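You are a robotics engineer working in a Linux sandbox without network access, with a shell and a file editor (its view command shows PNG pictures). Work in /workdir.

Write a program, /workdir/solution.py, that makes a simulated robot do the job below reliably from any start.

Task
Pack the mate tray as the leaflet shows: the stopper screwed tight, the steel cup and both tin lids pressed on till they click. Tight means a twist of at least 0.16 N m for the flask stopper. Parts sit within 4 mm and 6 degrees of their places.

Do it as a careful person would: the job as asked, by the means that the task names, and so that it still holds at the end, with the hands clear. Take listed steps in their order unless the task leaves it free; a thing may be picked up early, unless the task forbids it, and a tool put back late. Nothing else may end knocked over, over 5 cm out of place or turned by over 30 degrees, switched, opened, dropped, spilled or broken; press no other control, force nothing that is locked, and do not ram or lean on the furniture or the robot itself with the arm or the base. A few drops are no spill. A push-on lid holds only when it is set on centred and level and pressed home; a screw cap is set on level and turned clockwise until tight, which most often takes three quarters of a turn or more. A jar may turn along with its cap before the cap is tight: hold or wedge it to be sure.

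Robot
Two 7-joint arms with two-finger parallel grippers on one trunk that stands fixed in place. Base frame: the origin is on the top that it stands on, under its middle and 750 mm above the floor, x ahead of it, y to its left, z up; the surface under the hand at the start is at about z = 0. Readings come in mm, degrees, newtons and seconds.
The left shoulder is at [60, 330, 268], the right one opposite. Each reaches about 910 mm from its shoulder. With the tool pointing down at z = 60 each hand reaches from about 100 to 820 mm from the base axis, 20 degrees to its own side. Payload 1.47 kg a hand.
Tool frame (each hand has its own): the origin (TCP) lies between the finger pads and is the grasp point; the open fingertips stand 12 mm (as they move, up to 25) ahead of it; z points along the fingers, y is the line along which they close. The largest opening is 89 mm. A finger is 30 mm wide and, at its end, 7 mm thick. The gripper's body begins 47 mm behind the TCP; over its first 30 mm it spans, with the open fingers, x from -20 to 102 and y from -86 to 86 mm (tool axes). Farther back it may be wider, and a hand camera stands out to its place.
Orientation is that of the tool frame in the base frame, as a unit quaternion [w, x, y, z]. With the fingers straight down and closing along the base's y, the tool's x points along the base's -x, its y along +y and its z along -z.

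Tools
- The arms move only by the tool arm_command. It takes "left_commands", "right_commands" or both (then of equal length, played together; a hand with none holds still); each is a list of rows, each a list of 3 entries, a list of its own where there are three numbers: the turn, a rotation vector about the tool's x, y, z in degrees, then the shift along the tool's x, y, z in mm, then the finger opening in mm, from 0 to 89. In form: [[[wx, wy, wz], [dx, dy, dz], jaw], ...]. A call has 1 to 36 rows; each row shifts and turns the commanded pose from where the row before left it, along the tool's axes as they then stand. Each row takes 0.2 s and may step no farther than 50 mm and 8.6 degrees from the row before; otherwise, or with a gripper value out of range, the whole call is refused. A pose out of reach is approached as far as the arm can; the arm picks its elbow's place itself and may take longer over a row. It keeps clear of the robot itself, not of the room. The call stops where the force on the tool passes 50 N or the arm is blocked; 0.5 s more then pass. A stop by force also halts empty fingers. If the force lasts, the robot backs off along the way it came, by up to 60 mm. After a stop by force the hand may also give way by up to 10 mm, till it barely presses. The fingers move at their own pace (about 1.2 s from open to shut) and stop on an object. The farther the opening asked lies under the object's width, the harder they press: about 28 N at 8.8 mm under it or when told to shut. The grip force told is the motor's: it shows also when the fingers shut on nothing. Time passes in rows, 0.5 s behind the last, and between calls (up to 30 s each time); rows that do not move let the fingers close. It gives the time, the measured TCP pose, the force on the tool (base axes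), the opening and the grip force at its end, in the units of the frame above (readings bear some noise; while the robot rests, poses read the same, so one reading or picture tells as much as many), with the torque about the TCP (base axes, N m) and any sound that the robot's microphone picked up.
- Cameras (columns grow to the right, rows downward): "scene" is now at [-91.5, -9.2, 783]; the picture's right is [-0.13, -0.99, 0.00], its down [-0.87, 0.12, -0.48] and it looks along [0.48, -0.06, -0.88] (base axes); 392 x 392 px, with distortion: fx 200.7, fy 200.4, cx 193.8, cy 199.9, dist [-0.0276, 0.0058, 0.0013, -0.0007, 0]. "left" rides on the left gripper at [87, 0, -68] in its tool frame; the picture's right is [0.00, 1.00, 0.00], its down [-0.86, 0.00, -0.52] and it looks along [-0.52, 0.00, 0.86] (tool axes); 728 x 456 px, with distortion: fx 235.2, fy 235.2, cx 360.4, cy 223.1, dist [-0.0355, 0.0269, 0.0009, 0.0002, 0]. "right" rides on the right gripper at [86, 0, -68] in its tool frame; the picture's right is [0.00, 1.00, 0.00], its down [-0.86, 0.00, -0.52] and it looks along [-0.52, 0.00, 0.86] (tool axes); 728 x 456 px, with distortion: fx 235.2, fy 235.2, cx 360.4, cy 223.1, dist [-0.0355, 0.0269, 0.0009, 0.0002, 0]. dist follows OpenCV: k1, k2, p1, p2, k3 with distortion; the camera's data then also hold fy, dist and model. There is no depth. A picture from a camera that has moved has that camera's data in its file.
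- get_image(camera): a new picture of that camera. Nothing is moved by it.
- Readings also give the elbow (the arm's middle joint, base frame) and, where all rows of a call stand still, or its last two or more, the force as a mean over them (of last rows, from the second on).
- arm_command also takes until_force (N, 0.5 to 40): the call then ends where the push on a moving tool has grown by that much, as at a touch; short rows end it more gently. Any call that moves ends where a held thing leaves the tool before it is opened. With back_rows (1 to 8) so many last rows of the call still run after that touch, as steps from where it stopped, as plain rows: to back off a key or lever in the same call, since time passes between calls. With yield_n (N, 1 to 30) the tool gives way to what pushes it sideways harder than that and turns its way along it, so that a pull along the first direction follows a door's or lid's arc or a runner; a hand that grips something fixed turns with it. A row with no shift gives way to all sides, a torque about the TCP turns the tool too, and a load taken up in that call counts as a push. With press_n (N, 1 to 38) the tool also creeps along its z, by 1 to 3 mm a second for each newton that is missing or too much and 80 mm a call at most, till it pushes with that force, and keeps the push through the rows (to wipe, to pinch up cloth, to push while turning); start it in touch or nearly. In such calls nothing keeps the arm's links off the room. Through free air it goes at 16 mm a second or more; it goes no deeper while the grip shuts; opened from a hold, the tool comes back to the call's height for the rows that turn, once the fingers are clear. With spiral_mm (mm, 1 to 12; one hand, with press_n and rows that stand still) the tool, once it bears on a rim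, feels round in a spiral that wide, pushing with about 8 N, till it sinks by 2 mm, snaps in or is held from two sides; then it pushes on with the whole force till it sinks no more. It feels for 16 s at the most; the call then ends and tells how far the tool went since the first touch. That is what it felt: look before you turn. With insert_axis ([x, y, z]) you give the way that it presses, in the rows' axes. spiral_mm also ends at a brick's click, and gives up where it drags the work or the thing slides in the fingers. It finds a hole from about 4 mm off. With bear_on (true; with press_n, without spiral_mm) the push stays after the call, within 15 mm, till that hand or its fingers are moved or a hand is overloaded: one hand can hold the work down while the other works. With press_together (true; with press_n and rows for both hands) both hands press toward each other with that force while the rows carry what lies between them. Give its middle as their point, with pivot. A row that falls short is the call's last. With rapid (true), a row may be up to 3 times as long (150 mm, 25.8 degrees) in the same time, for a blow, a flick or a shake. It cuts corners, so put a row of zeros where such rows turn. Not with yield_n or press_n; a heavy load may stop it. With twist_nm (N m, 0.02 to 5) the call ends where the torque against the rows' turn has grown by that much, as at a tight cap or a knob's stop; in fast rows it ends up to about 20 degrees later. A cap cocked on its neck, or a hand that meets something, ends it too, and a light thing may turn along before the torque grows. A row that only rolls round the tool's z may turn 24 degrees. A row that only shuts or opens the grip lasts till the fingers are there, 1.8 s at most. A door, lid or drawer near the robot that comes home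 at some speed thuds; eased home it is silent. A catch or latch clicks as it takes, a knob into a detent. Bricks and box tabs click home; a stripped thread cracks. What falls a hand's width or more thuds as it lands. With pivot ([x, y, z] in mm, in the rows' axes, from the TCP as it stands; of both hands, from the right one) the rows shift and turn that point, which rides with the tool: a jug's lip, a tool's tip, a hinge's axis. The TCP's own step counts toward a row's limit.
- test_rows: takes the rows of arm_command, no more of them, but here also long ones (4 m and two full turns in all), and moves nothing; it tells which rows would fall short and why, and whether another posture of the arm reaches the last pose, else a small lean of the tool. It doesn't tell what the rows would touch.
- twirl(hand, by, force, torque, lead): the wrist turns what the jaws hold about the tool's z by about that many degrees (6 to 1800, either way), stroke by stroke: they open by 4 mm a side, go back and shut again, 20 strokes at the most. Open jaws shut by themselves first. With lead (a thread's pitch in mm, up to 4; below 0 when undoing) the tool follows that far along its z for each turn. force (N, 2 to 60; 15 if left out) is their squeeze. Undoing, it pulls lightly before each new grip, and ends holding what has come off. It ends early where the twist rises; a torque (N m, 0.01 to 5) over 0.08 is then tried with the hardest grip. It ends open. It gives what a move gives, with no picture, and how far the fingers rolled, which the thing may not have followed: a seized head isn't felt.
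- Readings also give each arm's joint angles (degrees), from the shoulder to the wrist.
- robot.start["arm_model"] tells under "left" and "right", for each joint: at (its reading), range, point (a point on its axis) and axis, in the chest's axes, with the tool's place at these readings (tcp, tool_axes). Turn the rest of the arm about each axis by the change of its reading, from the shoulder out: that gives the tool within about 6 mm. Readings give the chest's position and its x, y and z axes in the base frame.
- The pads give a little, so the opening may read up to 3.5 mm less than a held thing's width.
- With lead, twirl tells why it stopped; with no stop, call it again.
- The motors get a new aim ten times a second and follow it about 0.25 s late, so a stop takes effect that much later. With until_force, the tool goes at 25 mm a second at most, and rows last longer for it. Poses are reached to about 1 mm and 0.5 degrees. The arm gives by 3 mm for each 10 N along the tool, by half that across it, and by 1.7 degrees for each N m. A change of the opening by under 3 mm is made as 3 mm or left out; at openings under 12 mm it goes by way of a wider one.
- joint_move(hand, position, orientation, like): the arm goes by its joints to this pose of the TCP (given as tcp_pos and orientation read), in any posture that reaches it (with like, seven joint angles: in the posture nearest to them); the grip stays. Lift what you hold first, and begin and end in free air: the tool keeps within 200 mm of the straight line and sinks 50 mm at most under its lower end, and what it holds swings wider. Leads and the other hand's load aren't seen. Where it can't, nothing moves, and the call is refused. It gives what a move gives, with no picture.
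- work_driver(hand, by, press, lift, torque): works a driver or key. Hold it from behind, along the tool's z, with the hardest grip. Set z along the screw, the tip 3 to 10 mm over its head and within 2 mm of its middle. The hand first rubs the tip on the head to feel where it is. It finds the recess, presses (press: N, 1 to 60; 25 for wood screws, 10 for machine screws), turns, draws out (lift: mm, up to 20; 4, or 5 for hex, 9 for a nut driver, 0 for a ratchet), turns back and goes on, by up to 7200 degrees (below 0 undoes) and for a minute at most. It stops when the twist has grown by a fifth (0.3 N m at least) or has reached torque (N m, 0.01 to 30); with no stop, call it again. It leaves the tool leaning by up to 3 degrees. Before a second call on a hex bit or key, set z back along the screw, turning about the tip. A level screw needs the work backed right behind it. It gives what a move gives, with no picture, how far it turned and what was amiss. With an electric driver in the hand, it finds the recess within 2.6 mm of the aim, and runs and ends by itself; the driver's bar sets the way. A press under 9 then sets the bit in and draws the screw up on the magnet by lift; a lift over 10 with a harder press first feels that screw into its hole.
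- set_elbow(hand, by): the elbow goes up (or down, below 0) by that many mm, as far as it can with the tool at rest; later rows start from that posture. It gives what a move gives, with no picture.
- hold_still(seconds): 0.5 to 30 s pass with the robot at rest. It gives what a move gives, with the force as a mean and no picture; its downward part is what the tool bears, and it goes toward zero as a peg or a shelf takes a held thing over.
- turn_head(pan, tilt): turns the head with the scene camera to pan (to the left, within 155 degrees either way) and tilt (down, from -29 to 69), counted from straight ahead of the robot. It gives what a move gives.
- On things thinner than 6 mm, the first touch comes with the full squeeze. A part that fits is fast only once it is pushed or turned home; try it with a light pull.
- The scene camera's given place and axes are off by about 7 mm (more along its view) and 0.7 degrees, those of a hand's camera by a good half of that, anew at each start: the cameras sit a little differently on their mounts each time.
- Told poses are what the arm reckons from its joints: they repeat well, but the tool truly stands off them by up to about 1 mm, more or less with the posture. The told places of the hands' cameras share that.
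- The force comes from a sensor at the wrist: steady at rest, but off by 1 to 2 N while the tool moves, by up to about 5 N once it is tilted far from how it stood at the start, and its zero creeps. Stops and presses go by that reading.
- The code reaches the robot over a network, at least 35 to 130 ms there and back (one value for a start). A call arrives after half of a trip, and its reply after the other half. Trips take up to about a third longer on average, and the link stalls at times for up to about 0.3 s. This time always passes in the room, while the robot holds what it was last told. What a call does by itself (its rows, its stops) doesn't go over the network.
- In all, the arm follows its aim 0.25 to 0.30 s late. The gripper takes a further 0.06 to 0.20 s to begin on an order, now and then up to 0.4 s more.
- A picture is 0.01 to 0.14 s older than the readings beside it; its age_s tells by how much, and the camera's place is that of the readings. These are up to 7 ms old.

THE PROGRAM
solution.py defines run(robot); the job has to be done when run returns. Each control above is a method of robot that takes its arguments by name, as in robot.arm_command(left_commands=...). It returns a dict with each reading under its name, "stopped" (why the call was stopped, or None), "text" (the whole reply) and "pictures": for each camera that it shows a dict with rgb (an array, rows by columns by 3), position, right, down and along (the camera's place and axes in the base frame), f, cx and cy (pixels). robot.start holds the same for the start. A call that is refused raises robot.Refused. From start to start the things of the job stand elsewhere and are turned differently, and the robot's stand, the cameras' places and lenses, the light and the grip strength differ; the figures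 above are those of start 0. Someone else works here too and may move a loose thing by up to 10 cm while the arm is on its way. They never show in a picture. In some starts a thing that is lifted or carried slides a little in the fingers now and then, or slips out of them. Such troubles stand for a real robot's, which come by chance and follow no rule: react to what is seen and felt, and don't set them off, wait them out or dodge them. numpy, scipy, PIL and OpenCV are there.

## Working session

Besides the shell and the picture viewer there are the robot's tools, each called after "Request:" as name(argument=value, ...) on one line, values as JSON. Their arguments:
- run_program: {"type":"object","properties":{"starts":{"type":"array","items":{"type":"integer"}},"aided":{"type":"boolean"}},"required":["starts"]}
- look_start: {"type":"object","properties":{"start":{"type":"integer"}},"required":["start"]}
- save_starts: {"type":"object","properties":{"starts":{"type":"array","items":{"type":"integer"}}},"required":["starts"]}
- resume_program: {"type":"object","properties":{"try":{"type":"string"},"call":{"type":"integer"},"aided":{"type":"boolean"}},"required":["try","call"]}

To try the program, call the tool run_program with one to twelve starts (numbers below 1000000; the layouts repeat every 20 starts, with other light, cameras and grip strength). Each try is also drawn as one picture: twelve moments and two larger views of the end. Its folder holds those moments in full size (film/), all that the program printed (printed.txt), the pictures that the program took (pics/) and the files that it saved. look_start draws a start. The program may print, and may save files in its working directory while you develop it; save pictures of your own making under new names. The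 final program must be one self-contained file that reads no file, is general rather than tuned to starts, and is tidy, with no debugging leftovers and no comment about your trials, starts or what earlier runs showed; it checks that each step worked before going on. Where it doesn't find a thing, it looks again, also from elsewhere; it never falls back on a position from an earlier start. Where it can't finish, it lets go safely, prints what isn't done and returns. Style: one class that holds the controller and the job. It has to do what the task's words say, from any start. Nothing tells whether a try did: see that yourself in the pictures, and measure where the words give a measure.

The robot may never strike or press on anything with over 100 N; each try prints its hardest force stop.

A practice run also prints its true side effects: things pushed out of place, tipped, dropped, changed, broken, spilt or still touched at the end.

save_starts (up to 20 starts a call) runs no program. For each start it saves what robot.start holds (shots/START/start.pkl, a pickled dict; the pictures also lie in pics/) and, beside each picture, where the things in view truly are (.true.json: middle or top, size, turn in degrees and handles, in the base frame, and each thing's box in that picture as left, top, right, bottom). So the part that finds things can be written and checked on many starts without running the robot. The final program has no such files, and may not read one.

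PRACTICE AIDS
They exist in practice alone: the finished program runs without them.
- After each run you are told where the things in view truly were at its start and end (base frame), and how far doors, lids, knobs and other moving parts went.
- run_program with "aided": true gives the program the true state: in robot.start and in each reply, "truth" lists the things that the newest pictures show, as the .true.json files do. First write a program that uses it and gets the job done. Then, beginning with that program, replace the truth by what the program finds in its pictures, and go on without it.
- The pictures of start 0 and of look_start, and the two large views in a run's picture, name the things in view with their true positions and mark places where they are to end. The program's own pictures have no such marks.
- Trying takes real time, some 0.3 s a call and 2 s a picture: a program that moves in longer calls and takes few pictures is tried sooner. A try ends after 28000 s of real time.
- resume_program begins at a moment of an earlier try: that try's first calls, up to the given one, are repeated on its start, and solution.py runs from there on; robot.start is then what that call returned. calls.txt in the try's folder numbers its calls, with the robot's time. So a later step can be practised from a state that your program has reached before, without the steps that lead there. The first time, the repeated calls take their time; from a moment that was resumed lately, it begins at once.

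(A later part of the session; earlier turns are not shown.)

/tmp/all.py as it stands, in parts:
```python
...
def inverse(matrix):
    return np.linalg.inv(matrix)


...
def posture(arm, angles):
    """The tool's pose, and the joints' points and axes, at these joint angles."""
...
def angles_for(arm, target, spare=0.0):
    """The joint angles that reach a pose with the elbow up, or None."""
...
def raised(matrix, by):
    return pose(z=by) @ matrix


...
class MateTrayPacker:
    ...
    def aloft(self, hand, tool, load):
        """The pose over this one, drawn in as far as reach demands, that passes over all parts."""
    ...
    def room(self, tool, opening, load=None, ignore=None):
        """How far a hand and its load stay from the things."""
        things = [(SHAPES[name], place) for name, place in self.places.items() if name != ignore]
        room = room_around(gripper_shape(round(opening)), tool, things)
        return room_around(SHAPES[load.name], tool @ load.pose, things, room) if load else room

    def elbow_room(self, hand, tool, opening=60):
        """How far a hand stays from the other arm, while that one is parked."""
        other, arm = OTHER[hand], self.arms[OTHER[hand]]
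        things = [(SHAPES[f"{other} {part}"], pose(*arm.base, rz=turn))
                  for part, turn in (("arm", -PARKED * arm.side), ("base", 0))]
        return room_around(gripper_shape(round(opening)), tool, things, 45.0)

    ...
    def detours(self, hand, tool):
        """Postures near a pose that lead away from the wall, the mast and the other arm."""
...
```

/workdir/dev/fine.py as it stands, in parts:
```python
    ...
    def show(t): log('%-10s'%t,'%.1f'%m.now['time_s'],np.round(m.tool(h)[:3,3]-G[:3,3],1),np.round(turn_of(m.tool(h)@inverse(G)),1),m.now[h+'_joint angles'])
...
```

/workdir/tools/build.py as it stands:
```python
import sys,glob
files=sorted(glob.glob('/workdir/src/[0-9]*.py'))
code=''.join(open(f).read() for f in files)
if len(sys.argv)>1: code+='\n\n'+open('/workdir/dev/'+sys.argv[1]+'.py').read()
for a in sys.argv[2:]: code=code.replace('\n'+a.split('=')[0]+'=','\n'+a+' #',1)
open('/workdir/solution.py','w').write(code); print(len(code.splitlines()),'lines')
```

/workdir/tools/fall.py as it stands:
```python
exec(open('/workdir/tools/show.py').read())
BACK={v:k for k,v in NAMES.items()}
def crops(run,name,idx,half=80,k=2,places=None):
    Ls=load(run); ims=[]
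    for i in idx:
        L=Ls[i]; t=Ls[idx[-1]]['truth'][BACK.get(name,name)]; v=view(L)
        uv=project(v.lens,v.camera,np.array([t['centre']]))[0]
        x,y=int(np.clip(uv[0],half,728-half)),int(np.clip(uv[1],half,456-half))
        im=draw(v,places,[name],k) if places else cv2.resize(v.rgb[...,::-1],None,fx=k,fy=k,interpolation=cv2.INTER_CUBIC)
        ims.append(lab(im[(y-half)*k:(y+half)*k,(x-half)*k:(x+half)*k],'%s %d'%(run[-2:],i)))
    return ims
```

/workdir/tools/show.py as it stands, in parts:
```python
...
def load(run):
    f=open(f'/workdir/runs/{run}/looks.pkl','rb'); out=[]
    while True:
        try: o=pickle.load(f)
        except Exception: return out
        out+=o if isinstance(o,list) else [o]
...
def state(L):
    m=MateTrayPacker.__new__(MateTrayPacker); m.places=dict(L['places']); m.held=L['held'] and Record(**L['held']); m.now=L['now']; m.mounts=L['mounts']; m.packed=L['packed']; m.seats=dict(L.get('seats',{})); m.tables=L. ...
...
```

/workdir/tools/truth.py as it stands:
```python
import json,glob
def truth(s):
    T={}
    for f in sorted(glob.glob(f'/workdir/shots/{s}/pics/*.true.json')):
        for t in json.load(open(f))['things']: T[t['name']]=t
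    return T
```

```bash
cd /workdir; python tools/build.py aided; cat tools/base.py | head -20; cat > /tmp/d97.py <<'E'
exec(open('/workdir/tools/show.py').read())
st=pickle.loads(pickle.load(open('runs/039_start97/states.pkl','rb'))['recover148'])
L=load('039_start97')[-1]
m=state(L); vars(m).update(st)
m.now=dict(m.now); 
h='left'; arm=m.arms[h]
A=np.array([90,-52,3,149,-12,88,-73.]); m.angles=lambda h:A; m.tool=lambda h: m.aims[h]
goal=m.places['tray']@m.held.seat@inverse(m.held.pose)
g=m.aloft(h,raised(goal,71),m.held); print(np.round(g,2),angles_for(arm,g))
print('start',np.round(m.aims[h],2))
def rooms(a,b):
    ch=np.abs(b-a); T=[posture(arm,x)[0] for x in np.linspace(a,b,int(max(ch[:6].max()/4,ch[6]/15))+3)]
    return [(round(m.room(t,0,m.held)),round(m.elbow_room(h,t)-20)) for t in T]
e=angles_for(arm,g); print(rooms(A,e))
for d in m.detours(h,m.aims[h]): print('leave',np.round(d),rooms(A,d))
for d in m.detours(h,g): print('come',np.round(d),rooms(d,e))
print({n:np.round(p[:2,3]) for n,p in m.places.items()})
E
python /tmp/d97.py; grep -a "PLAN gourd" -A3 runs/039_start97/log.txt | cut -c1-200
```

```text
2014 lines
import sys,pickle,glob,time; sys.path.insert(0,'/workdir/tools')
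open('/tmp/all.py','w').write(''.join(open(f).read() for f in sorted(glob.glob('/workdir/src/[0-9]*.py')))); exec(compile(''.join(open(f).read() for f in sorted(glob.glob('/workdir/src/[0-9]*.py'))),'/tmp/all.py','exec'))
from truth import truth
from mont import mont,lab
NAMES={'mate tray':'tray','small gourd':'gourd','small yerba tin':'yerba tin','small sugar tin':'sugar tin','small flask':'flask','steel straw':'straw','straw brush':'brush','yerba tin lid':'yerba lid','sugar tin lid':'sugar lid','flask stopper':'stopper','steel cup':'cup','drilled block':'block','divider stand':'stand','cracker box':'carton'}
def poses(things):
    out={}
    for t in things:
        T=pose(*t['centre'][:2],t['foot_top_z'][0],0,0,t['yaw']); n=NAMES.get(t['name'],t['name'])
        out[n]=T@pose(0,1) if n=='straw' else T
    return out
[[-8.8000e-01  4.2000e-01  2.3000e-01  1.7539e+02]
 [ 4.1000e-01  9.1000e-01 -1.1000e-01 -1.7715e+02]
 [-2.6000e-01  0.0000e+00 -9.7000e-01  2.8379e+02]
 [ 0.0000e+00  0.0000e+00  0.0000e+00  1.0000e+00]] [  82.13467402    1.55263714    0.          108.79082021  -14.23417751
   62.14820798 -116.93933252]
start [[-9.3000e-01 -2.6000e-01  2.5000e-01  1.0530e+02]
 [-2.5000e-01  9.7000e-01  7.0000e-02  1.2090e+02]
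 [-2.6000e-01  0.0000e+00 -9.7000e-01  2.8386e+02]
 [ 0.0000e+00  0.0000e+00  0.0000e+00  1.0000e+00]]
[(30, 25), (28, 25), (22, 25), (9, 25), (-5, 25), (-19, 25), (-17, 25), (-12, 25), (-5, 25), (2, 25), (13, 25), (29, 25), (30, 25), (30, 25), (30, 25), (30, 25)]
leave [ 87. -21.   0. 124. -15.  81. -75.] [(30, 25), (30, 25), (17, 25), (2, 25), (-14, 25), (-14, 25), (-13, 25), (-13, 25), (-5, 25), (13, 25)]
leave [ 73. -27.   0. 128. -15.  83. -75.] [(30, 25), (30, 25), (16, 25), (13, 25), (21, 25), (29, 25), (30, 25), (30, 25), (30, 25)]
leave [ 71. -14.   0. 117. -15.  80. -76.] [(30, 25), (30, 25), (14, 25), (3, 25), (9, 25), (14, 25), (26, 25), (30, 25), (30, 25), (30, 25), (30, 25), (30, 25)]
come [  85.  -30.    0.  133.  -14.   70. -116.] [(5, 25), (8, 25), (11, 25), (21, 25), (30, 25), (30, 25), (30, 25), (30, 25), (30, 25), (30, 25)]
come [  67.    1.    0.  104.  -14.   68. -118.] [(30, 25), (30, 25), (30, 25), (30, 25), (30, 25), (30, 25)]
come [  69.  -22.    0.  126.  -14.   68. -117.] [(30, 25), (30, 25), (30, 25), (30, 25), (30, 25), (30, 25), (30, 25), (30, 25)]
{'mast': array([0., 0.]), 'left base': array([ 60., 330.]), 'right base': array([  60., -330.]), 'leaflet': array([ 633., -162.]), 'wall': array([730.,   0.]), 'tray': array([ 239., -189.]), 'carton': array([659., 325.]), 'flask': array([110., -26.]), 'sugar tin': array([ 296., -547.]), 'yerba tin': array([ 152., -429.]), 'block': array([ 400., -364.]), 'brush': array([ 408., -390.]), 'straw': array([ 392., -338.]), 'stand': array([382., 110.]), 'sugar lid': array([ 555., -513.]), 'yerba lid': array([ 270., -383.]), 'stopper': array([ 460., -111.]), 'cup': array([531., 189.]), 'pale divider': array([ 224., -182.]), 'blue divider': array([ 224., -182.])}
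  PLAN gourd left cost 5.5 lean 15 grip 15 [106. 123.   0.]
   #131 273.6 arm_c r 3  [233.5, -162.5, 224.7] F [0.4, 0.1, 0.2] Tz 0.0 o 12.8   
   #132 276.3 joint r   [315.9, -547.3, 298.2] F [-0.1, 0.3, 0.3] Tz 0.0 o 12.8   [-41, -28, 0, 132, 0, 76, -11]
   #133 279.5 joint r   [-191.5, -690.4, 334.5] F [0.1, -0.3, 0.1] Tz 0.0 o 12.8   [-120, -8, -5, 108, -1, 80, 0]
```

```bash
cd /workdir; cat tools/t_plan.py; cat tools/t_rescue.py; cat tools/mkfall.py | head -40
```

```text
exec(open('/workdir/tools/show.py').read())
S=pickle.load(open('runs/set.pkl','rb'))
for s in map(int,sys.argv[1:]):
    m=MateTrayPacker(Record(start=pickle.load(open('shots/0/start.pkl','rb')))); P=poses(S[s]['truth'].values())
    for n in LOOSE: m.put(n,P[n])
    out=[]; t=time.time()
    for n in STEPS:
        m.efforts={}; p=m.plan_packing(n,m.places[n]); tag=''; xy=tuple(m.places[n][:2,3])
        d=lambda p:'%s%s(%.0f)'%(p.hand[0],'' if lean_of(p.pose@DOWN)<1 else ' t%.0f'%lean_of(p.pose@DOWN),p.cost)
        if not p:
            r=m.plan_relay(n)
            if not r: out.append(n+' FAIL'); m.places[n]=m.homes(n,True)[0]; continue
            tag='RELAY %s@%d,%d '%(d(r),*r.goal[:2,3]); m.places[n]=r.goal; p=m.plan_packing(n,r.goal)
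        m.places[n]=p.goal
        if tag or p.cost>9: out.append(n+'[%d,%d] '%xy+tag+d(p))
    print(s,'%.0fs'%(time.time()-t),'; '.join(out),flush=True)
exec(open('/workdir/tools/fall.py').read())
D=pickle.load(open('runs/fall.pkl','rb')); part=int(sys.argv[1]); pat=sys.argv[2:]
for k,(key,d) in enumerate(D.items()):
    if part>=0 and k%2!=part or pat and not any(p in key or p in d['name'] for p in pat) or d['truth']['tilt']<8: continue
    name=d['name']; L=d['looks'][-1]; m=state(L); m.held=None; m.places.pop(name,None); m.seats.pop(name,None); V=[view(x) for x in d['looks']]
    b=m.likeliest(V,name,area_around(d['looks'][0]['tool'],230),True)
    if not b or b.edges<.3: print(key,'not found'); continue
    m.places[name]=b.place; out=[]
    for f in ('plan_packing','plan_relay','plan_handover','plan_removal','plan_push'):
        t=time.time(); p=getattr(m,f)(name,b.place) if f=='plan_packing' else getattr(m,f)(name)
        out.append('%s %s %.0fs'%(f[5:],'%.1f'%p.cost if p else '-',time.time()-t))
        if p and f=='plan_push': out.append(str((np.round(p.first[:3,3]).tolist(),np.round(p.last[:3,3]).tolist())))
    print(key,name,'tilt',d['truth']['tilt'],' | '.join(out),flush=True)
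# collects (views, state, truth) of close looks at fallen parts into runs/fall.pkl
exec(open('/workdir/tools/fall.py').read())
import re,os
D=pickle.load(open('runs/fall.pkl','rb')) if os.path.exists('runs/fall.pkl') else {}
for r in sorted(sum((glob.glob('/workdir/runs/%s*'%p) for p in sys.argv[1:]),[])):
    run=r.split('/')[-1]; Ls=load(run); done=set()
    for n,i in re.findall(r'find ([a-z ]+) fallen look (\d+)',open(r+'/log.txt').read()):
        i=int(i); t=Ls[i]['truth'].get(BACK.get(n,n)); three=Ls[i-2:i+1]
        if not t or len({L['hand'] for L in three})>1 or max(gap_between(L['tool'],three[0]['tool']) for L in three)>170: continue
        key=n,tuple(np.round(np.array(t['centre'])/8)),round(t['tilt']/10)
        if key in done or np.linalg.norm(three[0]['tool'][:2,3]-t['centre'][:2])>230: continue
        done.add(key); D['%s/%d'%(run[:3]+run[9:],i)+n[0]]=dict(name=n,looks=three,truth=t)
pickle.dump(D,open('runs/fall.pkl','wb')); print(len(D))
```

```bash
cd /workdir; grep -a -n "TROUBLE\|short by\|held pale\|PLAN pale\|SLIDE\|SHIFT" runs/039_start96/log.txt | head -70 | cut -c1-170; grep -a -B12 "TROUBLE pale divider the right hand fell short" runs/039_start96/log.txt | cut -c1-200
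```

```text
30:  PLAN pale divider right cost 12.4 lean 25 grip 25 [174. 253.   6.]
41:   #70 167.4 arm_c r 24 {'until_force': 5} [171.7, 239.7, 140.1] F [0.0, -0.2, 0.7] Tz 0.01 o 22.3  {'right hand out of reach, approached as far as the arm can': 'row 
42:TROUBLE pale divider the right hand fell short: None
62:  PLAN pale divider right cost 13.3 lean 25 grip 25 [175. 253.   6.]
82:  held pale divider look 27 moved [-0.0, -0.3, 0.0, -0.0, 0.0, -0.1] True vs truth ([0.4, 0.9, -0.4], 0)
85:  held pale divider look 28 moved [-0.0, 0.2, 0.0, -0.1, 0.0, 0.1] True vs truth ([0.8, 0.8, -0.1], 0)
89:  short by 34.6 pale divider False [0.0, 0.02, 0.02]
91:  held pale divider look 29 moved [0.1, -0.2, -0.0, 0.2, -0.1, -0.1] True vs truth ([0.5, 0.5, 0.2], 0)
95:  short by 31.7 pale divider False [-0.03, -0.04, -0.02]
97:  held pale divider look 30 moved [0.0, 0.1, -0.0, 0.0, -0.1, -0.0] True vs truth ([0.8, 1.0, -0.4], 0)
101:  short by 33.6 pale divider False [0.0, -0.04, -0.01]
103:  held pale divider look 31 moved [-0.1, 0.1, 0.0, 0.1, 0.1, -0.1] True vs truth ([0.8, 0.4, 1.3], 0)
107:  short by 32.5 pale divider False [0.09, 0.0, -0.02]
109:  held pale divider look 32 moved [0.0, -0.4, -0.0, 0.0, -0.0, 0.0] True vs truth ([1.0, 1.7, 2.7], 0)
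112:  SLIDE pale divider [ 5.8  0.9 13.8] tilt 17 call 136
114:  short by 32.8 pale divider False [0.03, -0.03, 0.0]
116:  held pale divider look 33 moved [0.0, 0.3, -0.0, -0.3, -0.0, 0.1] True vs truth ([1.1, 1.0, 15.4], 'tilt 0/17')
120:  short by 32.5 pale divider False [0.0, 0.0, 0.0]
122:  held pale divider look 34 moved [0.0, -0.1, -0.0, -0.2, -0.0, -0.1] True vs truth ([0.7, 1.2, 15.0], 'tilt 0/17')
126:  short by 33.2 pale divider False [-0.03, 0.01, 0.0]
128:  held pale divider look 35 moved [-0.0, 0.2, 0.0, -0.3, -0.0, 0.2] True vs truth ([0.5, 0.5, 15.1], 'tilt 0/17')
132:  short by 35.5 pale divider False [-0.02, 0.0, -0.01]
134:  held pale divider look 36 moved [-0.0, -0.0, 0.0, -0.0, 0.0, -0.1] True vs truth ([0.8, 0.0, 14.7], 'tilt 0/16')
138:  short by 32.9 pale divider False [-0.08, 0.02, 0.0]
140:TROUBLE pale divider the pale divider doesn't go into the tray
166:  held pale divider look 40 moved [0.0, -0.4, -0.0, 0.1, -0.0, 0.0] True vs truth ([1.4, 1.1, 15.5], 'tilt 0/17')
168:  SLIDE pale divider [-3.2 -0.8  1.2] tilt 7 call 179
170:  SLIDE pale divider [-3.  -0.7 -0.2] tilt 2 call 180
172:  held pale divider look 41 moved [-0.0, -0.2, 0.0, 0.3, 0.0, -0.2] True vs truth ([-2.3, -4.1, 13.1], 1)
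176:  short by 24.1 pale divider False [-0.06, 0.08, 0.01]
178:  held pale divider look 42 moved [0.0, 0.1, -0.0, 0.5, 0.0, -0.2] True vs truth ([-2.8, -4.3, -0.4], 1)
182:  short by 10.7 pale divider False [-0.04, 0.01, 0.0]
184:  held pale divider look 43 moved [0.0, 0.5, 0.0, 0.7, 0.0, -0.2] True vs truth ([-2.7, -4.8, 0.1], 1)
188:  short by 10.6 pale divider False [0.03, 0.04, 0.03]
190:  held pale divider look 44 moved [-0.0, -0.3, 0.0, 0.5, -0.0, -0.1] True vs truth ([-2.8, -4.2, -0.2], 1)
194:  short by 10.7 pale divider False [0.05, 0.01, 0.01]
196:  held pale divider look 45 moved [0.0, 0.4, 0.0, 0.2, 0.0, -0.0] True vs truth ([-2.0, -4.8, 0.1], 1)
200:  short by 10.5 pale divider False [0.02, 0.05, 0.02]
202:  held pale divider look 46 moved [0.0, 0.0, -0.0, 0.3, 0.0, -0.2] True vs truth ([-2.8, -4.4, 0.0], 1)
206:  short by 10.5 pale divider False [0.03, 0.03, 0.02]
208:  held pale divider look 47 moved [-0.0, -0.3, -0.0, -0.0, 0.0, -0.0] True vs truth ([-2.6, -4.8, 0.0], 1)
212:  short by 10.6 pale divider False [-0.03, -0.01, -0.01]
214:  held pale divider look 48 moved [0.0, 0.3, 0.0, -0.1, 0.0, 0.0] True vs truth ([-2.1, -5.2, 0.0], 1)
218:  short by 10.8 pale divider False [-0.01, 0.06, 0.02]
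220:  held pale divider look 49 moved [-0.0, 0.2, 0.0, -0.0, 0.0, -0.0] True vs truth ([-1.9, -5.4, -0.2], 1)
224:  short by 10.7 pale divider False [0.02, 0.04, 0.03]
226:TROUBLE pale divider the pale divider doesn't go into the stand
248:  held pale divider look 53 moved [-0.0, -0.5, -0.0, -0.3, 0.0, 0.3] True vs truth ([-2.0, -4.9, 0.0], 1)
252:  held pale divider look 54 moved [0.1, 0.0, -0.0, -0.2, 0.0, 0.0] True vs truth ([-2.5, -4.4, -0.3], 0)
256:  short by 10.7 pale divider False [0.01, 0.08, 0.03]
258:  held pale divider look 55 moved [0.0, -0.0, -0.0, -0.2, 0.0, 0.1] True vs truth ([-2.2, -4.2, -0.7], 0)
263:  short by -0.3 pale divider True [0.0, 0.01, 0.01]
268:  PLAN pale divider right cost 16.1 lean 25 grip 25 [177. 252.   6.]
286:  held pale divider look 62 moved [0.0, 0.7, 0.0, 0.1, -0.0, -0.2] True vs truth ([1.3, 1.2, -0.5], 0)
289:  held pale divider look 63 moved [-0.0, -0.2, -0.0, 0.0, 0.0, -0.1] True vs truth ([1.4, 0.9, -0.4], 0)
294:  short by -0.3 pale divider True [-0.02, 0.01, 0.02]
329:  short by 32.4 blue divider False [0.12, 0.06, -0.01]
336:  short by -0.2 blue divider True [0.12, 0.06, -0.01]
364:  short by 0.6 gourd True [0.16, 0.05, 0.0]
387:  SHIFT yerba tin [148.0, -103.0, 44.0] 4.0 -> [145.0, -89.0, 44.0] 1.0 tilt 0
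388:  SLIDE sugar tin [-142.8   62.6  163.2] tilt 90 call 389
390:TROUBLE sugar tin the left hand fell short: stopped in row 5 (left hand): the held thing left the tool; the commanded pose is now the measured one
392:  SLIDE sugar tin [31.8  4.7  8.3] tilt 90 call 390
394:  SLIDE sugar tin [8.8 1.4 2.1] tilt 90 call 391
456:  short by 0.6 sugar tin True [0.11, -0.04, 0.0]
458:  SLIDE sugar tin [ 2.5 -1.3  1.3] tilt 0 call 446
488:  short by 0.9 yerba tin True [0.14, -0.07, 0.01]
519:  short by 2.1 sugar lid True [0.17, -0.08, 0.0]
553:  short by 2.7 yerba lid True [0.07, -0.06, -0.01]
591:  short by 0.5 flask True [0.0, -0.01, 0.01]
  PLAN pale divider right cost 12.4 lean 25 grip 25 [174. 253.   6.]
   #54 134.3 joint l   [404.2, 581.5, 280.5] F [-0.6, -0.4, 0.4] Tz -0.01 o 88.8   [-35, -10, -1, 119, 0, 71, 60]
   #55 136.9 joint l   [-192.6, 690.1, 335.0] F [-0.1, 0.2, 0.4] Tz -0.01 o 88.8   [-120, -8, -4, 108, -1, 80, 0]
   #56 140.1 joint r   [462.1, -499.7, 318.3] F [-0.1, -0.3, 0.5] Tz -0.02 o 88.8   [-21, -8, -2, 111, 0, 77, 0]
   #57 143.5 joint r   [144.3, 96.4, 300.3] F [0.4, 0.2, 0.8] Tz -0.01 o 88.8   [76, -9, 2, 114, 0, 74, 0]
   #60 147.8 joint r   [159.5, 174.2, 225.0] F [-0.5, -0.5, 0.7] Tz -0.01 o 88.8   [73, 9, 6, 107, -1, 65, 120]
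   #63 154.7 joint r   [144.6, 95.9, 300.4] F [-0.6, -0.6, 0.3] Tz 0.0 o 88.8   [78, -9, 1, 115, 0, 74, -120]
  measure pale divider look 16 moved [-0.6, 1.0, 0.0, -0.0, 0.0, -0.1] seen 462 share 0.86 vs truth ([1.5, 0.8, -0.0], 0)
   #66 159.9 joint r   [130.0, 23.2, 319.9] F [-0.4, 0.1, 0.8] Tz -0.02 o 88.8   [82, -42, 2, 146, -11, 54, 30]
   #67 161.4 joint r   [163.3, 192.2, 225.2] F [0.5, -0.3, 0.4] Tz 0.04 o 88.8   [78, -2, 3, 128, -18, 32, 36]
  measure pale divider look 17 moved [0.0, -0.3, -0.0, -0.0, 0.0, -0.0] seen 176 share 0.64 vs truth ([1.2, 1.0, -0.0], 0)
   #70 167.4 arm_c r 24 {'until_force': 5} [171.7, 239.7, 140.1] F [0.0, -0.2, 0.7] Tz 0.01 o 22.3  {'right hand out of reach, approached as far as the arm can': 'row 21 (row 21: the arm would meet th
TROUBLE pale divider the right hand fell short: None
```

```bash
cd /workdir; sed -n '41p;62,140p' runs/039_start96/log.txt | cut -c1-420 | grep -av "^KEEP" | sed -E 's/Tz [-0-9.]+ o [0-9.]+//' | cut -c1-330 | head -58
```

```text
   #70 167.4 arm_c r 24 {'until_force': 5} [171.7, 239.7, 140.1] F [0.0, -0.2, 0.7]   {'right hand out of reach, approached as far as the arm can': 'row 21 (row 21: the arm would meet the other arm; short by 5.0 mm and 0.0 degrees)'} 
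  PLAN pale divider right cost 13.3 lean 25 grip 25 [175. 253.   6.]
   #83 188.9 joint r   [145.4, 95.7, 300.3] F [-0.2, -0.3, 0.3]    [73, -9, 5, 114, 1, 74, -1]
   #86 193.4 joint r   [160.9, 174.6, 224.8] F [-0.1, 0.1, 0.1]    [80, 9, -1, 107, 0, 64, 120]
   #89 200.1 joint r   [145.3, 96.0, 300.2] F [-0.3, -0.1, 0.4]    [73, -9, 5, 114, 1, 74, -121]
  measure pale divider look 23 moved [-0.0, 0.1, 0.0, 0.0, 0.0, 0.2] seen 459 share 0.83 vs truth ([1.5, 0.8, 0.0], 0)
   #92 203.0 joint r   [162.5, 191.2, 224.9] F [-0.7, -0.3, 0.4]    [74, -2, 8, 128, -18, 32, -144]
  measure pale divider look 24 moved [-0.0, 0.1, -0.0, -0.0, 0.0, -0.0] seen 183 share 0.78 vs truth ([1.6, 0.7, 0.0], 0)
   #95 209.6 arm_c r 24 {'until_force': 5} [174.0, 250.4, 121.4] F [0.2, -0.5, 0.1]    
  measure pale divider look 25 moved [0.0, -0.3, 0.0, 0.0, 0.0, -0.1] seen 139 share 0.78 vs truth ([1.3, 0.9, 0.0], 0)
   #98 211.5 joint r   [174.1, 250.3, 122.4] F [-0.1, -0.5, 0.4]    [79, 19, 0, 120, -26, 20, -136]
   #99 214.4 arm_c r 12 {'until_force': 5} [174.7, 250.5, 62.8] F [-0.3, -0.1, 0.0]    
  measure pale divider look 26 moved [0.0, 0.1, 0.0, 0.0, 0.0, -0.0] seen 134 share 0.81 vs truth ([1.4, 0.8, 0.0], 0)
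   #102 216.9 arm_c r 1  [174.6, 250.3, 62.7] F [-0.2, 0.0, 0.5]    
   #103 218.7 arm_c r 5  [174.3, 250.0, 123.6] F [0.1, 0.0, 0.0]    
   #104 220.4 arm_c r 5  [159.2, 170.9, 257.9] F [0.1, 0.1, 0.4]    
   #105 223.4 joint r   [205.8, 133.8, 255.2] F [-0.1, -0.7, 0.2]    [77, 0, 6, 116, -28, 65, -83]
   #106 225.1 joint r   [242.3, 94.1, 252.8] F [0.0, -0.3, 0.5]    [73, 14, 2, 95, -15, 92, -35]
   #107 226.9 joint r   [269.7, 56.9, 251.4] F [0.0, -0.6, 0.4]    [45, 14, 15, 94, 3, 96, 17]
   #108 228.5 joint r   [288.9, 22.1, 252.3] F [-0.4, -0.5, -0.4]    [37, -4, 7, 118, 24, 77, 59]
   #109 230.3 joint r   [301.5, -8.2, 257.2] F [-0.3, -0.3, 0.2]    [42, -25, 2, 142, 28, 52, 109]
  held pale divider look 27 moved [-0.0, -0.3, 0.0, -0.0, 0.0, -0.1] True vs truth ([0.4, 0.9, -0.4], 0)
  measure tray look 27 moved [-0.9, -0.2, -0.0, -0.0, -0.0, -0.1] seen 300 share 0.97 vs truth ([2.2, -1.0, 0.0], 0)
   #112 238.0 arm_c r 29 {'until_force': 5} [301.1, -8.1, 112.2] F [-0.1, -0.4, -0.1]    
  held pale divider look 28 moved [-0.0, 0.2, 0.0, -0.1, 0.0, 0.1] True vs truth ([0.8, 0.8, -0.1], 0)
  measure tray look 28 moved [-1.0, 0.8, 0.0, 0.0, 0.0, 0.0] seen 351 share 0.96 vs truth ([1.6, -2.2, 0.0], 0)
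   #115 240.0 joint r   [301.2, -9.7, 107.2] F [-0.1, -0.4, -0.1]    [47, -8, 2, 152, 47, 27, 89]
   #116 242.5 arm_c r 12 {'until_force': 5, 'yield_n': 1} [301.3, -9.0, 99.3] F [0.1, -0.1, 0.2]  stopped in row 10 (right hand): touch  
  short by 34.6 pale divider False [0.0, 0.02, 0.02]
   #117 243.4 arm_c r 2  [301.5, -8.9, 113.1] F [-0.3, 0.0, 0.7]    
  held pale divider look 29 moved [0.1, -0.2, -0.0, 0.2, -0.1, -0.1] True vs truth ([0.5, 0.5, 0.2], 0)
  measure tray look 29 moved [0.4, 0.1, -0.0, 0.0, 0.0, -0.0] seen 346 share 0.96 vs truth ([1.4, -1.8, 0.0], 0)
   #120 245.5 joint r   [300.6, -8.0, 107.7] F [-0.6, -0.5, 0.1]    [47, -7, 2, 152, 47, 27, 89]
   #121 248.5 arm_c r 12 {'until_force': 5, 'yield_n': 1} [300.8, -7.8, 96.4] F [-0.4, -0.1, 0.5]  stopped in row 12 (right hand): touch  
  short by 31.7 pale divider False [-0.03, -0.04, -0.02]
   #122 249.5 arm_c r 2  [301.0, -7.0, 112.6] F [-0.2, -0.1, 0.0]    
  held pale divider look 30 moved [0.0, 0.1, -0.0, 0.0, -0.1, -0.0] True vs truth ([0.8, 1.0, -0.4], 0)
  measure tray look 30 moved [-0.7, -0.0, 0.0, 0.0, 0.0, -0.1] seen 351 share 0.97 vs truth ([1.6, -2.5, 0.0], 0)
   #125 251.5 joint r   [301.3, -11.4, 107.2] F [-0.1, -0.1, 0.1]    [46, -8, 2, 152, 47, 27, 88]
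   #126 254.0 arm_c r 12 {'until_force': 5, 'yield_n': 1} [300.9, -11.0, 98.3] F [-0.3, -0.3, 0.6]  stopped in row 10 (right hand): touch  
  short by 33.6 pale divider False [0.0, -0.04, -0.01]
   #127 254.9 arm_c r 2  [300.9, -10.9, 113.2] F [-0.1, -0.3, 0.1]    
  held pale divider look 31 moved [-0.1, 0.1, 0.0, 0.1, 0.1, -0.1] True vs truth ([0.8, 0.4, 1.3], 0)
  measure tray look 31 moved [-0.1, 0.2, -0.0, 0.0, 0.0, -0.0] seen 343 share 0.97 vs truth ([1.4, -2.7, 0.0], 0)
   #130 256.9 joint r   [300.1, -10.0, 107.4] F [-0.1, -0.6, 0.3]    [46, -8, 3, 152, 46, 27, 90]
   #131 259.7 arm_c r 12 {'until_force': 5, 'yield_n': 1} [300.0, -9.9, 97.2] F [-0.2, -0.7, 0.1]  stopped in row 12 (right hand): touch  
  short by 32.5 pale divider False [0.09, 0.0, -0.02]
   #132 260.7 arm_c r 2  [299.6, -9.8, 112.4] F [-0.6, 0.2, 0.3]    
  held pale divider look 32 moved [0.0, -0.4, -0.0, 0.0, -0.0, 0.0] True vs truth ([1.0, 1.7, 2.7], 0)
  measure tray look 32 moved [0.1, -0.2, 0.0, 0.0, 0.0, 0.0] seen 349 share 0.96 vs truth ([1.6, -2.5, 0.0], 0)
   #135 262.7 joint r   [301.3, -9.8, 107.3] F [0.0, -0.4, -0.1]    [46, -8, 2, 152, 48, 27, 88]
  SLIDE pale divider [ 5.8  0.9 13.8] tilt 17 call 136
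   #136 265.4 arm_c r 12 {'until_force': 5, 'yield_n': 1} [301.4, -9.9, 97.5] F [-0.1, -0.3, 1.0]  stopped in row 11 (right hand): touch  
  short by 32.8 pale divider False [0.03, -0.03, 0.0]
   #137 266.4 arm_c r 2  [301.4, -9.8, 112.3] F [0.0, -0.6, 0.3]    
  held pale divider look 33 moved [0.0, 0.3, -0.0, -0.3, -0.0, 0.1] True vs truth ([1.1, 1.0, 15.4], 'tilt 0/17')
  measure tray look 33 moved [-0.3, 0.1, -0.0, -0.0, -0.0, -0.0] seen 350 share 0.96 vs truth ([1.5, -2.8, 0.0], 0)
   #140 268.3 joint r   [300.5, -8.1, 108.7] F [0.3, 0.0, 0.2]    [46, -8, 3, 152, 47, 27, 89]
```

```bash
cd /workdir; for r in runs/029_* runs/039_*; do echo -n "$(basename $r): "; grep -a "short by" $r/log.txt | awk '{n=$4" "$5; if ($5=="True"||$5=="False") n=$4; ok=($0~/True/); c[n]++; if(!(n in o)){o[n]=++k; names[k]=n}} END{for(i=1;i<=k;i++) if(c[names[i]]>1) printf "%s x%d, ", names[i], c[names[i]]}'; echo; done
```

```text
029_start62: yerba tin x14, 
029_start63: blue divider x2, 
029_start64: 
029_start65: blue divider x4, 
029_start66: yerba lid x3, 
029_start67: blue divider x2, 
029_start68: yerba lid x3, 
029_start69: 
029_start70: blue divider x10, straw x15, 
029_start71: yerba lid x3, 
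029_start72: pale divider x3, yerba lid x3, 
029_start73: yerba lid x3, 
039_start88: 
039_start89: cup x2, 
039_start90: blue divider x3, 
039_start91: yerba lid x2, 
039_start92: 
039_start93: blue divider x2, 
039_start94: brush x4, 
039_start95: 
039_start96: pale divider x21, blue divider x2, 
039_start97: 
039_start98: 
039_start99: blue divider x14, 
```

```bash
cd /workdir; awk '/^== blue divider/,/^== gourd/' runs/039_start99/log.txt | grep -av "^KEEP\|joint l\|joint r\|arm_c . [0-9] " | sed -E 's/Tz [-0-9.]+ o [0-9.]+//; s/moved \[[^]]*\]//; s/\{.until_force.: 5, .yield_n.: 1\}/Y/; s/stopped in row//; s/\((left|right) hand\)//' | cut -c1-130 | head -90
```

```text
== blue divider 192.6
  PLAN blue divider right cost 7.2 lean 0 grip 0 [281. 298.   6.]
  measure blue divider look 25  seen 461 share 0.90 vs truth ([-0.7, 1.0, -0.0], 0)
  measure blue divider look 26  seen 176 share 0.77 vs truth ([-0.5, 1.0, -0.0], 0)
   #113 237.8 arm_c r 23 {'until_force': 5} [281.4, 320.5, 118.7] F [0.1, 0.1, 0.0]    
  measure blue divider look 27  seen 136 share 0.99 vs truth ([-0.8, 1.0, -0.0], 0)
   #117 242.8 arm_c r 12 {'until_force': 5} [280.6, 320.9, 58.5] F [0.1, -0.1, -0.1]    
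  measure blue divider look 28  seen 127 share 0.71 vs truth ([-0.7, 1.0, -0.0], 0)
  SLIDE blue divider [ 0.3 -0.8  4. ] tilt 5 call 123
  held blue divider look 29  True vs truth ([-0.4, 0.6, 3.3], 'tilt 0/5')
  measure tray look 29  seen 388 share 0.96 vs truth ([-0.6, 0.5, 0.0], 0)
   #126 259.9 arm_c r 27 {'until_force': 5} [321.9, -64.3, 118.1] F [-0.1, 0.0, 0.2]    
  held blue divider look 30  True vs truth ([-0.3, 0.7, 3.2], 'tilt 0/5')
  measure tray look 30  seen 313 share 0.94 vs truth ([-0.3, 0.7, 0.0], 0)
   #130 264.9 arm_c r 12 Y [322.9, -63.7, 99.2] F [0.2, 0.1, -0.1]    
   #131 266.4 arm_c r 21 {'until_force': 3} [323.5, -63.6, 93.9] F [0.0, 0.0, -0.1]   5 : touch  
  short by 33.0 blue divider False [0.0, 0.01, 0.0]
  held blue divider look 31  True vs truth ([-0.4, 0.3, 3.2], 'tilt 0/4')
  measure tray look 31  seen 315 share 0.96 vs truth ([-0.4, 0.9, 0.0], 0)
   #136 272.6 arm_c r 12 Y [323.9, -63.8, 98.9] F [0.2, 0.1, -0.2]    
   #137 274.1 arm_c r 21 {'until_force': 3} [323.9, -63.7, 93.4] F [0.1, 0.1, 0.0]   5 : touch  
  short by 32.5 blue divider False [-0.02, 0.04, -0.01]
  held blue divider look 32  True vs truth ([-0.7, 0.7, 3.2], 'tilt 0/4')
  measure tray look 32  seen 315 share 0.94 vs truth ([-0.2, 0.8, 0.0], 0)
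   #142 280.3 arm_c r 12 Y [321.8, -62.9, 99.4] F [0.2, 0.0, 0.4]    
   #143 281.8 arm_c r 21 {'until_force': 3} [322.4, -63.0, 93.7] F [-0.1, -0.2, -0.1]   4 : touch  
  short by 32.8 blue divider False [-0.02, 0.01, -0.03]
  held blue divider look 33  True vs truth ([-0.3, 0.3, 3.4], 'tilt 0/4')
  measure tray look 33  seen 315 share 0.94 vs truth ([-0.1, 1.0, 0.0], 0)
   #148 287.8 arm_c r 12 Y [323.4, -61.1, 104.2] F [0.1, 0.0, 0.3]   12 : touch  
  short by 43.3 blue divider False [-0.01, 0.03, 0.0]
  held blue divider look 34  True vs truth ([-0.3, 0.6, 3.3], 'tilt 1/4')
  measure tray look 34  seen 318 share 0.93 vs truth ([-0.2, 1.1, 0.0], 0)
   #153 293.8 arm_c r 12 Y [323.1, -64.1, 99.4] F [0.2, 0.1, 0.2]    
   #154 295.7 arm_c r 21 {'until_force': 3} [322.6, -63.9, 82.8] F [0.1, 0.3, -2.7]   7 : touch  
   #157 298.7 arm_c r 16 {'until_force': 3} [322.7, -63.8, 82.1] F [-1.2, 0.8, -1.4]   2 : touch  
  short by 21.2 blue divider False [-0.04, -0.1, 0.01]
  held blue divider look 35  True vs truth ([-0.4, 0.6, 3.1], 'tilt 0/4')
  measure tray look 35  seen 317 share 0.92 vs truth ([0.1, 1.1, 0.0], 0)
   #162 305.0 arm_c r 12 Y [324.4, -64.4, 102.5] F [-0.3, 0.0, 0.3]   12 : touch  
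  short by 41.6 blue divider False [-0.01, 0.05, -0.01]
  held blue divider look 36  True vs truth ([-0.4, 1.2, 3.4], 'tilt 0/4')
  measure tray look 36  seen 316 share 0.91 vs truth ([0.0, 1.3, 0.0], 0)
   #167 311.0 arm_c r 12 Y [320.0, -63.6, 99.9] F [-0.1, -0.4, 0.5]    
   #168 312.4 arm_c r 21 {'until_force': 3} [320.2, -63.8, 95.6] F [-0.1, -0.4, 0.7]   4 : touch  
  short by 34.7 blue divider False [-0.06, 0.1, -0.04]
  held blue divider look 37  True vs truth ([-1.0, 0.4, 3.8], 'tilt 0/4')
  measure tray look 37  seen 311 share 0.92 vs truth ([0.2, 1.2, 0.0], 0)
   #173 318.2 arm_c r 12 Y [325.2, -64.4, 104.1] F [-0.1, 0.2, 0.4]   11 : touch  
  short by 43.2 blue divider False [-0.03, 0.07, -0.01]
  held blue divider look 38  True vs truth ([-0.7, 1.1, 2.9], 'tilt 0/4')
  measure tray look 38  seen 317 share 0.87 vs truth ([0.1, 1.2, 0.0], 0)
   #178 324.2 arm_c r 12 Y [319.1, -62.9, 99.2] F [0.3, 0.1, 0.2]    
   #179 325.5 arm_c r 21 {'until_force': 3} [319.2, -62.7, 96.0] F [0.2, -0.2, 0.7]   4 : touch  
  short by 35.1 blue divider False [-0.01, 0.09, 0.0]
TROUBLE blue divider the blue divider doesn't go into the tray
  measure tray look 41  seen 1032 share 0.91 vs truth ([0.1, 1.0, 0.0], 0)
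  measure flask look 41  seen 114 share 0.75 vs truth ([-0.6, 2.2, 0.0], 0)
  measure sugar tin look 41  seen 487 share 0.59 vs truth ([0.1, 0.1, 0.0], 0)
  measure yerba tin look 41  seen 321 share 0.74 vs truth ([0.1, 0.5, -0.0], -1)
  measure gourd look 41  seen 28 share 1.00 vs truth ([-1.7, -0.8, 0.0], 0)
  measure block look 41  seen 145 share 0.96 vs truth ([0.0, 1.4, 0.0], 0)
  measure stand look 41  seen 96 share 0.95 vs truth ([-0.6, 0.9, -0.0], 0)
  measure sugar lid look 41  seen 228 share 0.64 vs truth ([-0.1, 1.1, -0.0], 0)
  measure yerba lid look 41  seen 224 share 0.77 vs truth ([-0.1, 0.7, 0.0], 0)
  measure stopper look 41  seen 204 share 0.79 vs truth ([-0.3, 1.0, 0.0], 0)
  measure cup look 41  seen 143 share 0.93 vs truth ([0.2, 0.2, -0.0], 0)
  held blue divider look 42  True vs truth ([-0.7, -0.4, 3.3], 'tilt 0/4')
  measure stand look 42  seen 481 share 0.93 vs truth ([-0.8, 1.1, -0.0], 0)
   #202 362.2 arm_c r 36 {'until_force': 5} [280.7, 323.9, 84.1] F [0.1, 0.2, 0.3]    
  held blue divider look 43  True vs truth ([-0.7, -0.3, 3.1], 'tilt 0/4')
  measure stand look 43  seen 248 share 0.77 vs truth ([-0.7, 0.7, -0.0], 0)
   #206 367.7 arm_c r 12 Y [280.9, 321.1, 65.9] F [0.2, -0.3, 1.3]   12 : touch  
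  short by 7.0 blue divider False [-0.14, 0.04, -0.01]
  held blue divider look 44  True vs truth ([-0.7, 0.6, 3.7], 'tilt 0/4')
  measure stand look 44  seen 249 share 0.78 vs truth ([-0.6, 0.4, -0.0], 0)
   #211 373.7 arm_c r 12 Y [281.0, 320.3, 65.7] F [0.0, 0.4, 4.2]    
   #212 375.3 arm_c r 14 {'until_force': 3} [281.1, 320.0, 63.4] F [0.3, 0.5, 0.1]   5 : touch  
  short by 4.5 blue divider True [-0.06, 0.05, 0.0]
  SLIDE blue divider [-0.5  1.2 -2.5] tilt 0 call 213
  PLAN blue divider right cost 7.1 lean 0 grip 0 [281. 298.   6.]
  measure blue divider look 47  seen 458 share 0.90 vs truth ([-0.1, 0.5, -0.0], 0)
  measure blue divider look 48  seen 180 share 0.67 vs truth ([0.2, 0.5, -0.0], 0)
   #232 409.7 arm_c r 23 {'until_force': 5} [281.4, 319.9, 120.3] F [0.2, 0.0, 0.4]    
  measure blue divider look 49  seen 137 share 0.86 vs truth ([-0.5, 0.5, -0.0], 0)
   #236 414.6 arm_c r 12 {'until_force': 5} [280.9, 320.7, 59.6] F [0.0, 0.3, 0.6]    
  measure blue divider look 50  seen 127 share 0.68 vs truth ([-0.0, 0.5, -0.0], 0)
  held blue divider look 51  True vs truth ([0.2, 0.7, -0.6], 0)
  measure tray look 51  seen 388 share 0.96 vs truth ([-0.5, 1.4, 0.0], 0)
   #245 431.0 arm_c r 27 {'until_force': 5} [367.3, -73.5, 118.0] F [0.2, 0.1, 0.2]    
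```

```bash
cd /workdir; for x in "95:yerba lid:flask" "98:sugar lid:yerba lid"; do IFS=: read s a b <<<"$x"; echo "#### $s"; awk "/^== $a/,/^== $b/" runs/039_start$s/log.txt | grep -a "$a\|TROUBLE\|PLAN" | grep -av "^KEEP\|find [a-z]* lid" | sed -E 's/Tz [-0-9.]+ o [0-9.]+//' | cut -c1-170 | head -32; done
```

```text
#### 95
== yerba lid 581.0
  PLAN yerba lid left cost 4.3 lean 15 grip 15 [ 171. -256.    0.]
  measure yerba lid look 70 moved [-0.2, 0.2, -0.0, 0.0, -0.0, -0.0] seen 113 share 0.81 vs truth ([-0.0, -1.0, 0.0], 0)
  measure yerba lid look 71 moved [0.8, 0.1, 0.0, 0.0, -0.0, -0.0] seen 112 share 0.66 vs truth ([0.8, -0.9, 0.0], 0)
  measure yerba lid look 72 moved [0.3, -0.8, 0.0, -0.0, 0.0, 0.0] seen 82 share 0.76 vs truth ([1.1, -1.6, 0.0], 0)
  held yerba lid look 73 moved [0.1, 0.0, 0.2, -0.0, -0.0, 0.0] True vs truth ([0.7, -0.7, -0.1], 0)
  SLIDE yerba lid [13.   3.8 56. ] tilt 0 call 339
TROUBLE yerba lid the left hand fell short: stopped in row 29 (left hand): the held thing left the tool; the commanded pose is now the measured one
  find result yerba lid True ([-0.5, 0.1, -0.0], 0)
  PLAN yerba lid left cost 2.7 lean 0 grip 0 [206. -72.  -0.]
  measure yerba lid look 77 moved [-1.6, -0.7, -0.0, -0.0, 0.0, 0.0] seen 112 share 0.46 vs truth ([-2.1, -0.5, -0.0], 0)
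  measure yerba lid look 78 moved [0.1, -0.3, -0.0, -0.0, 0.0, -0.0] seen 111 share 0.32 vs truth ([-2.1, -0.8, -0.0], 0)
TROUBLE yerba lid the yerba lid isn't where it was expected
  measure yerba lid look 81 moved [1.5, 0.7, -0.0, -0.0, -0.0, 0.0] seen 336 share 0.55 vs truth ([-0.7, 0.2, -0.0], 0)
  PLAN yerba lid right cost 2.7 lean 0 grip 0 [206. -72.  -0.]
  measure yerba lid look 82 moved [-2.8, 0.7, -0.0, 0.0, 0.0, 0.0] seen 112 share 0.46 vs truth ([-3.5, 0.9, -0.0], 0)
  measure yerba lid look 83 moved [1.2, -0.0, -0.0, -0.0, 0.0, 0.0] seen 110 share 0.33 vs truth ([-2.2, 0.9, -0.0], 0)
TROUBLE yerba lid the yerba lid isn't where it was expected
  measure yerba lid look 86 moved [2.5, 0.9, 0.0, -0.0, -0.0, -0.0] seen 336 share 0.55 vs truth ([-0.9, 1.8, -0.0], 0)
  PLAN yerba lid right cost 2.8 lean 0 grip 0 [206. -70.  -0.]
  measure yerba lid look 87 moved [-2.5, 0.5, -0.0, 0.0, 0.0, -0.0] seen 112 share 0.48 vs truth ([-3.4, 2.4, -0.0], 0)
  measure yerba lid look 88 moved [0.9, -1.3, -0.0, -0.0, -0.0, -0.0] seen 110 share 0.42 vs truth ([-2.5, 1.0, -0.0], 0)
  measure yerba lid look 89 moved [1.9, -0.6, 0.0, 0.0, 0.0, 0.0] seen 82 share 0.79 vs truth ([-0.6, 0.4, -0.0], 0)
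  held yerba lid look 90 moved [-0.0, 0.7, -1.0, -0.0, -0.0, 0.0] True vs truth ([-0.6, -0.9, 0.7], 0)
  held yerba lid look 91 moved [-0.0, 0.3, -0.2, -0.0, -0.0, 0.0] True vs truth ([-0.0, -0.9, 1.2], 0)
  short by 2.8 yerba lid True [0.08, -0.01, 0.01]
  measure yerba lid look 92 moved [-1.3, 1.4, -0.0, -0.0, -0.0, -0.0] seen 82 share 0.79 vs truth ([-1.8, 1.0, -1.0], 0)
  top of yerba lid 2.3
#### 98
== sugar lid 413.3
  PLAN sugar lid left cost 3.4 lean 15 grip 15 [ 199. -262.    0.]
  measure sugar lid look 50 moved [-0.8, 0.2, -0.0, 0.0, -0.0, -0.0] seen 113 share 0.66 vs truth ([-0.9, 0.9, 0.0], 0)
  measure sugar lid look 51 moved [0.6, -0.5, 0.0, -0.0, 0.0, 0.0] seen 112 share 0.56 vs truth ([-0.3, 0.5, 0.0], 0)
  measure sugar lid look 52 moved [-0.2, -0.1, 0.0, -0.0, 0.0, -0.0] seen 85 share 0.72 vs truth ([-0.5, 0.3, 0.0], 0)
  SLIDE sugar lid [ 34.3  21.8 153.3] tilt 0 call 236
TROUBLE sugar lid the left hand fell short: stopped in row 4 (left hand): the held thing left the tool; the commanded pose is now the measured one
  find result sugar lid True ([-0.4, 0.6, 0.0], 0)
  PLAN sugar lid left cost 3.5 lean 15 grip 15 [ 192. -258.    0.]
  measure sugar lid look 56 moved [-0.1, 0.2, -0.0, 0.0, -0.0, -0.0] seen 113 share 0.61 vs truth ([-0.5, 0.8, 0.0], 0)
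  measure sugar lid look 57 moved [0.5, -0.7, 0.0, -0.0, 0.0, -0.0] seen 112 share 0.54 vs truth ([-0.1, 0.1, 0.0], 0)
  measure sugar lid look 58 moved [0.3, 0.2, 0.0, -0.0, 0.0, -0.0] seen 85 share 0.72 vs truth ([0.2, 0.3, 0.0], 0)
  held sugar lid look 59 moved [0.1, 0.0, -0.2, -0.1, 0.0, 0.0] True vs truth ([-0.1, -0.2, 0.4], 0)
  PLAN sugar lid right cost 2.7 lean 0 grip 0 [380. 125.   0.]
  measure sugar lid look 60 moved [0.2, 0.8, -0.0, 0.0, 0.0, 0.0] seen 112 share 0.46 vs truth ([-2.2, -0.2, -0.0], 0)
  measure sugar lid look 61 moved [1.2, -0.2, -0.0, 0.0, -0.0, -0.0] seen 111 share 0.32 vs truth ([-1.1, 0.3, -0.0], 0)
TROUBLE sugar lid the sugar lid isn't where it was expected
  measure sugar lid look 64 moved [2.7, -1.3, 0.0, 0.0, -0.0, -0.0] seen 336 share 0.50 vs truth ([0.8, 0.1, -0.0], 0)
  PLAN sugar lid left cost 2.8 lean 0 grip 0 [383. 126.  -0.]
  measure sugar lid look 65 moved [-1.7, 2.3, -0.0, 0.0, 0.0, -0.0] seen 112 share 0.46 vs truth ([-1.9, 1.2, -0.0], 0)
  measure sugar lid look 66 moved [-0.7, -0.9, -0.0, -0.0, -0.0, 0.0] seen 111 share 0.32 vs truth ([-2.0, 0.1, -0.0], 0)
TROUBLE sugar lid the sugar lid isn't where it was expected
  measure sugar lid look 69 moved [-0.1, -1.4, 0.0, -0.0, -0.0, -0.0] seen 336 share 0.62 vs truth ([-1.3, 0.0, 0.0], 0)
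  PLAN sugar lid left cost 2.8 lean 0 grip 0 [381. 126.   0.]
  measure sugar lid look 70 moved [-0.7, -0.9, -0.0, -0.0, 0.0, 0.0] seen 112 share 0.48 vs truth ([-1.4, -1.1, 0.0], 0)
  measure sugar lid look 71 moved [1.7, 0.2, -0.0, -0.0, -0.0, 0.0] seen 111 share 0.48 vs truth ([-0.1, -0.1, -0.0], 0)
  measure sugar lid look 72 moved [-0.8, -0.1, 0.0, -0.0, 0.0, 0.0] seen 77 share 0.70 vs truth ([-0.7, -0.6, 0.0], 0)
  held sugar lid look 73 moved [0.0, 0.3, -0.2, 0.1, -0.0, -0.0] True vs truth ([-0.3, -0.8, 0.4], 0)
  held sugar lid look 74 moved [0.1, -0.1, -0.5, -0.0, 0.0, -0.0] True vs truth ([-0.1, -0.4, 0.3], 0)
  short by 2.3 sugar lid True [0.09, -0.11, -0.02]
  measure sugar lid look 75 moved [-1.5, -0.6, -0.0, 0.0, -0.0, -0.0] seen 82 share 0.88 vs truth ([-1.8, -1.0, -1.0], 0)
  top of sugar lid 1.6
```

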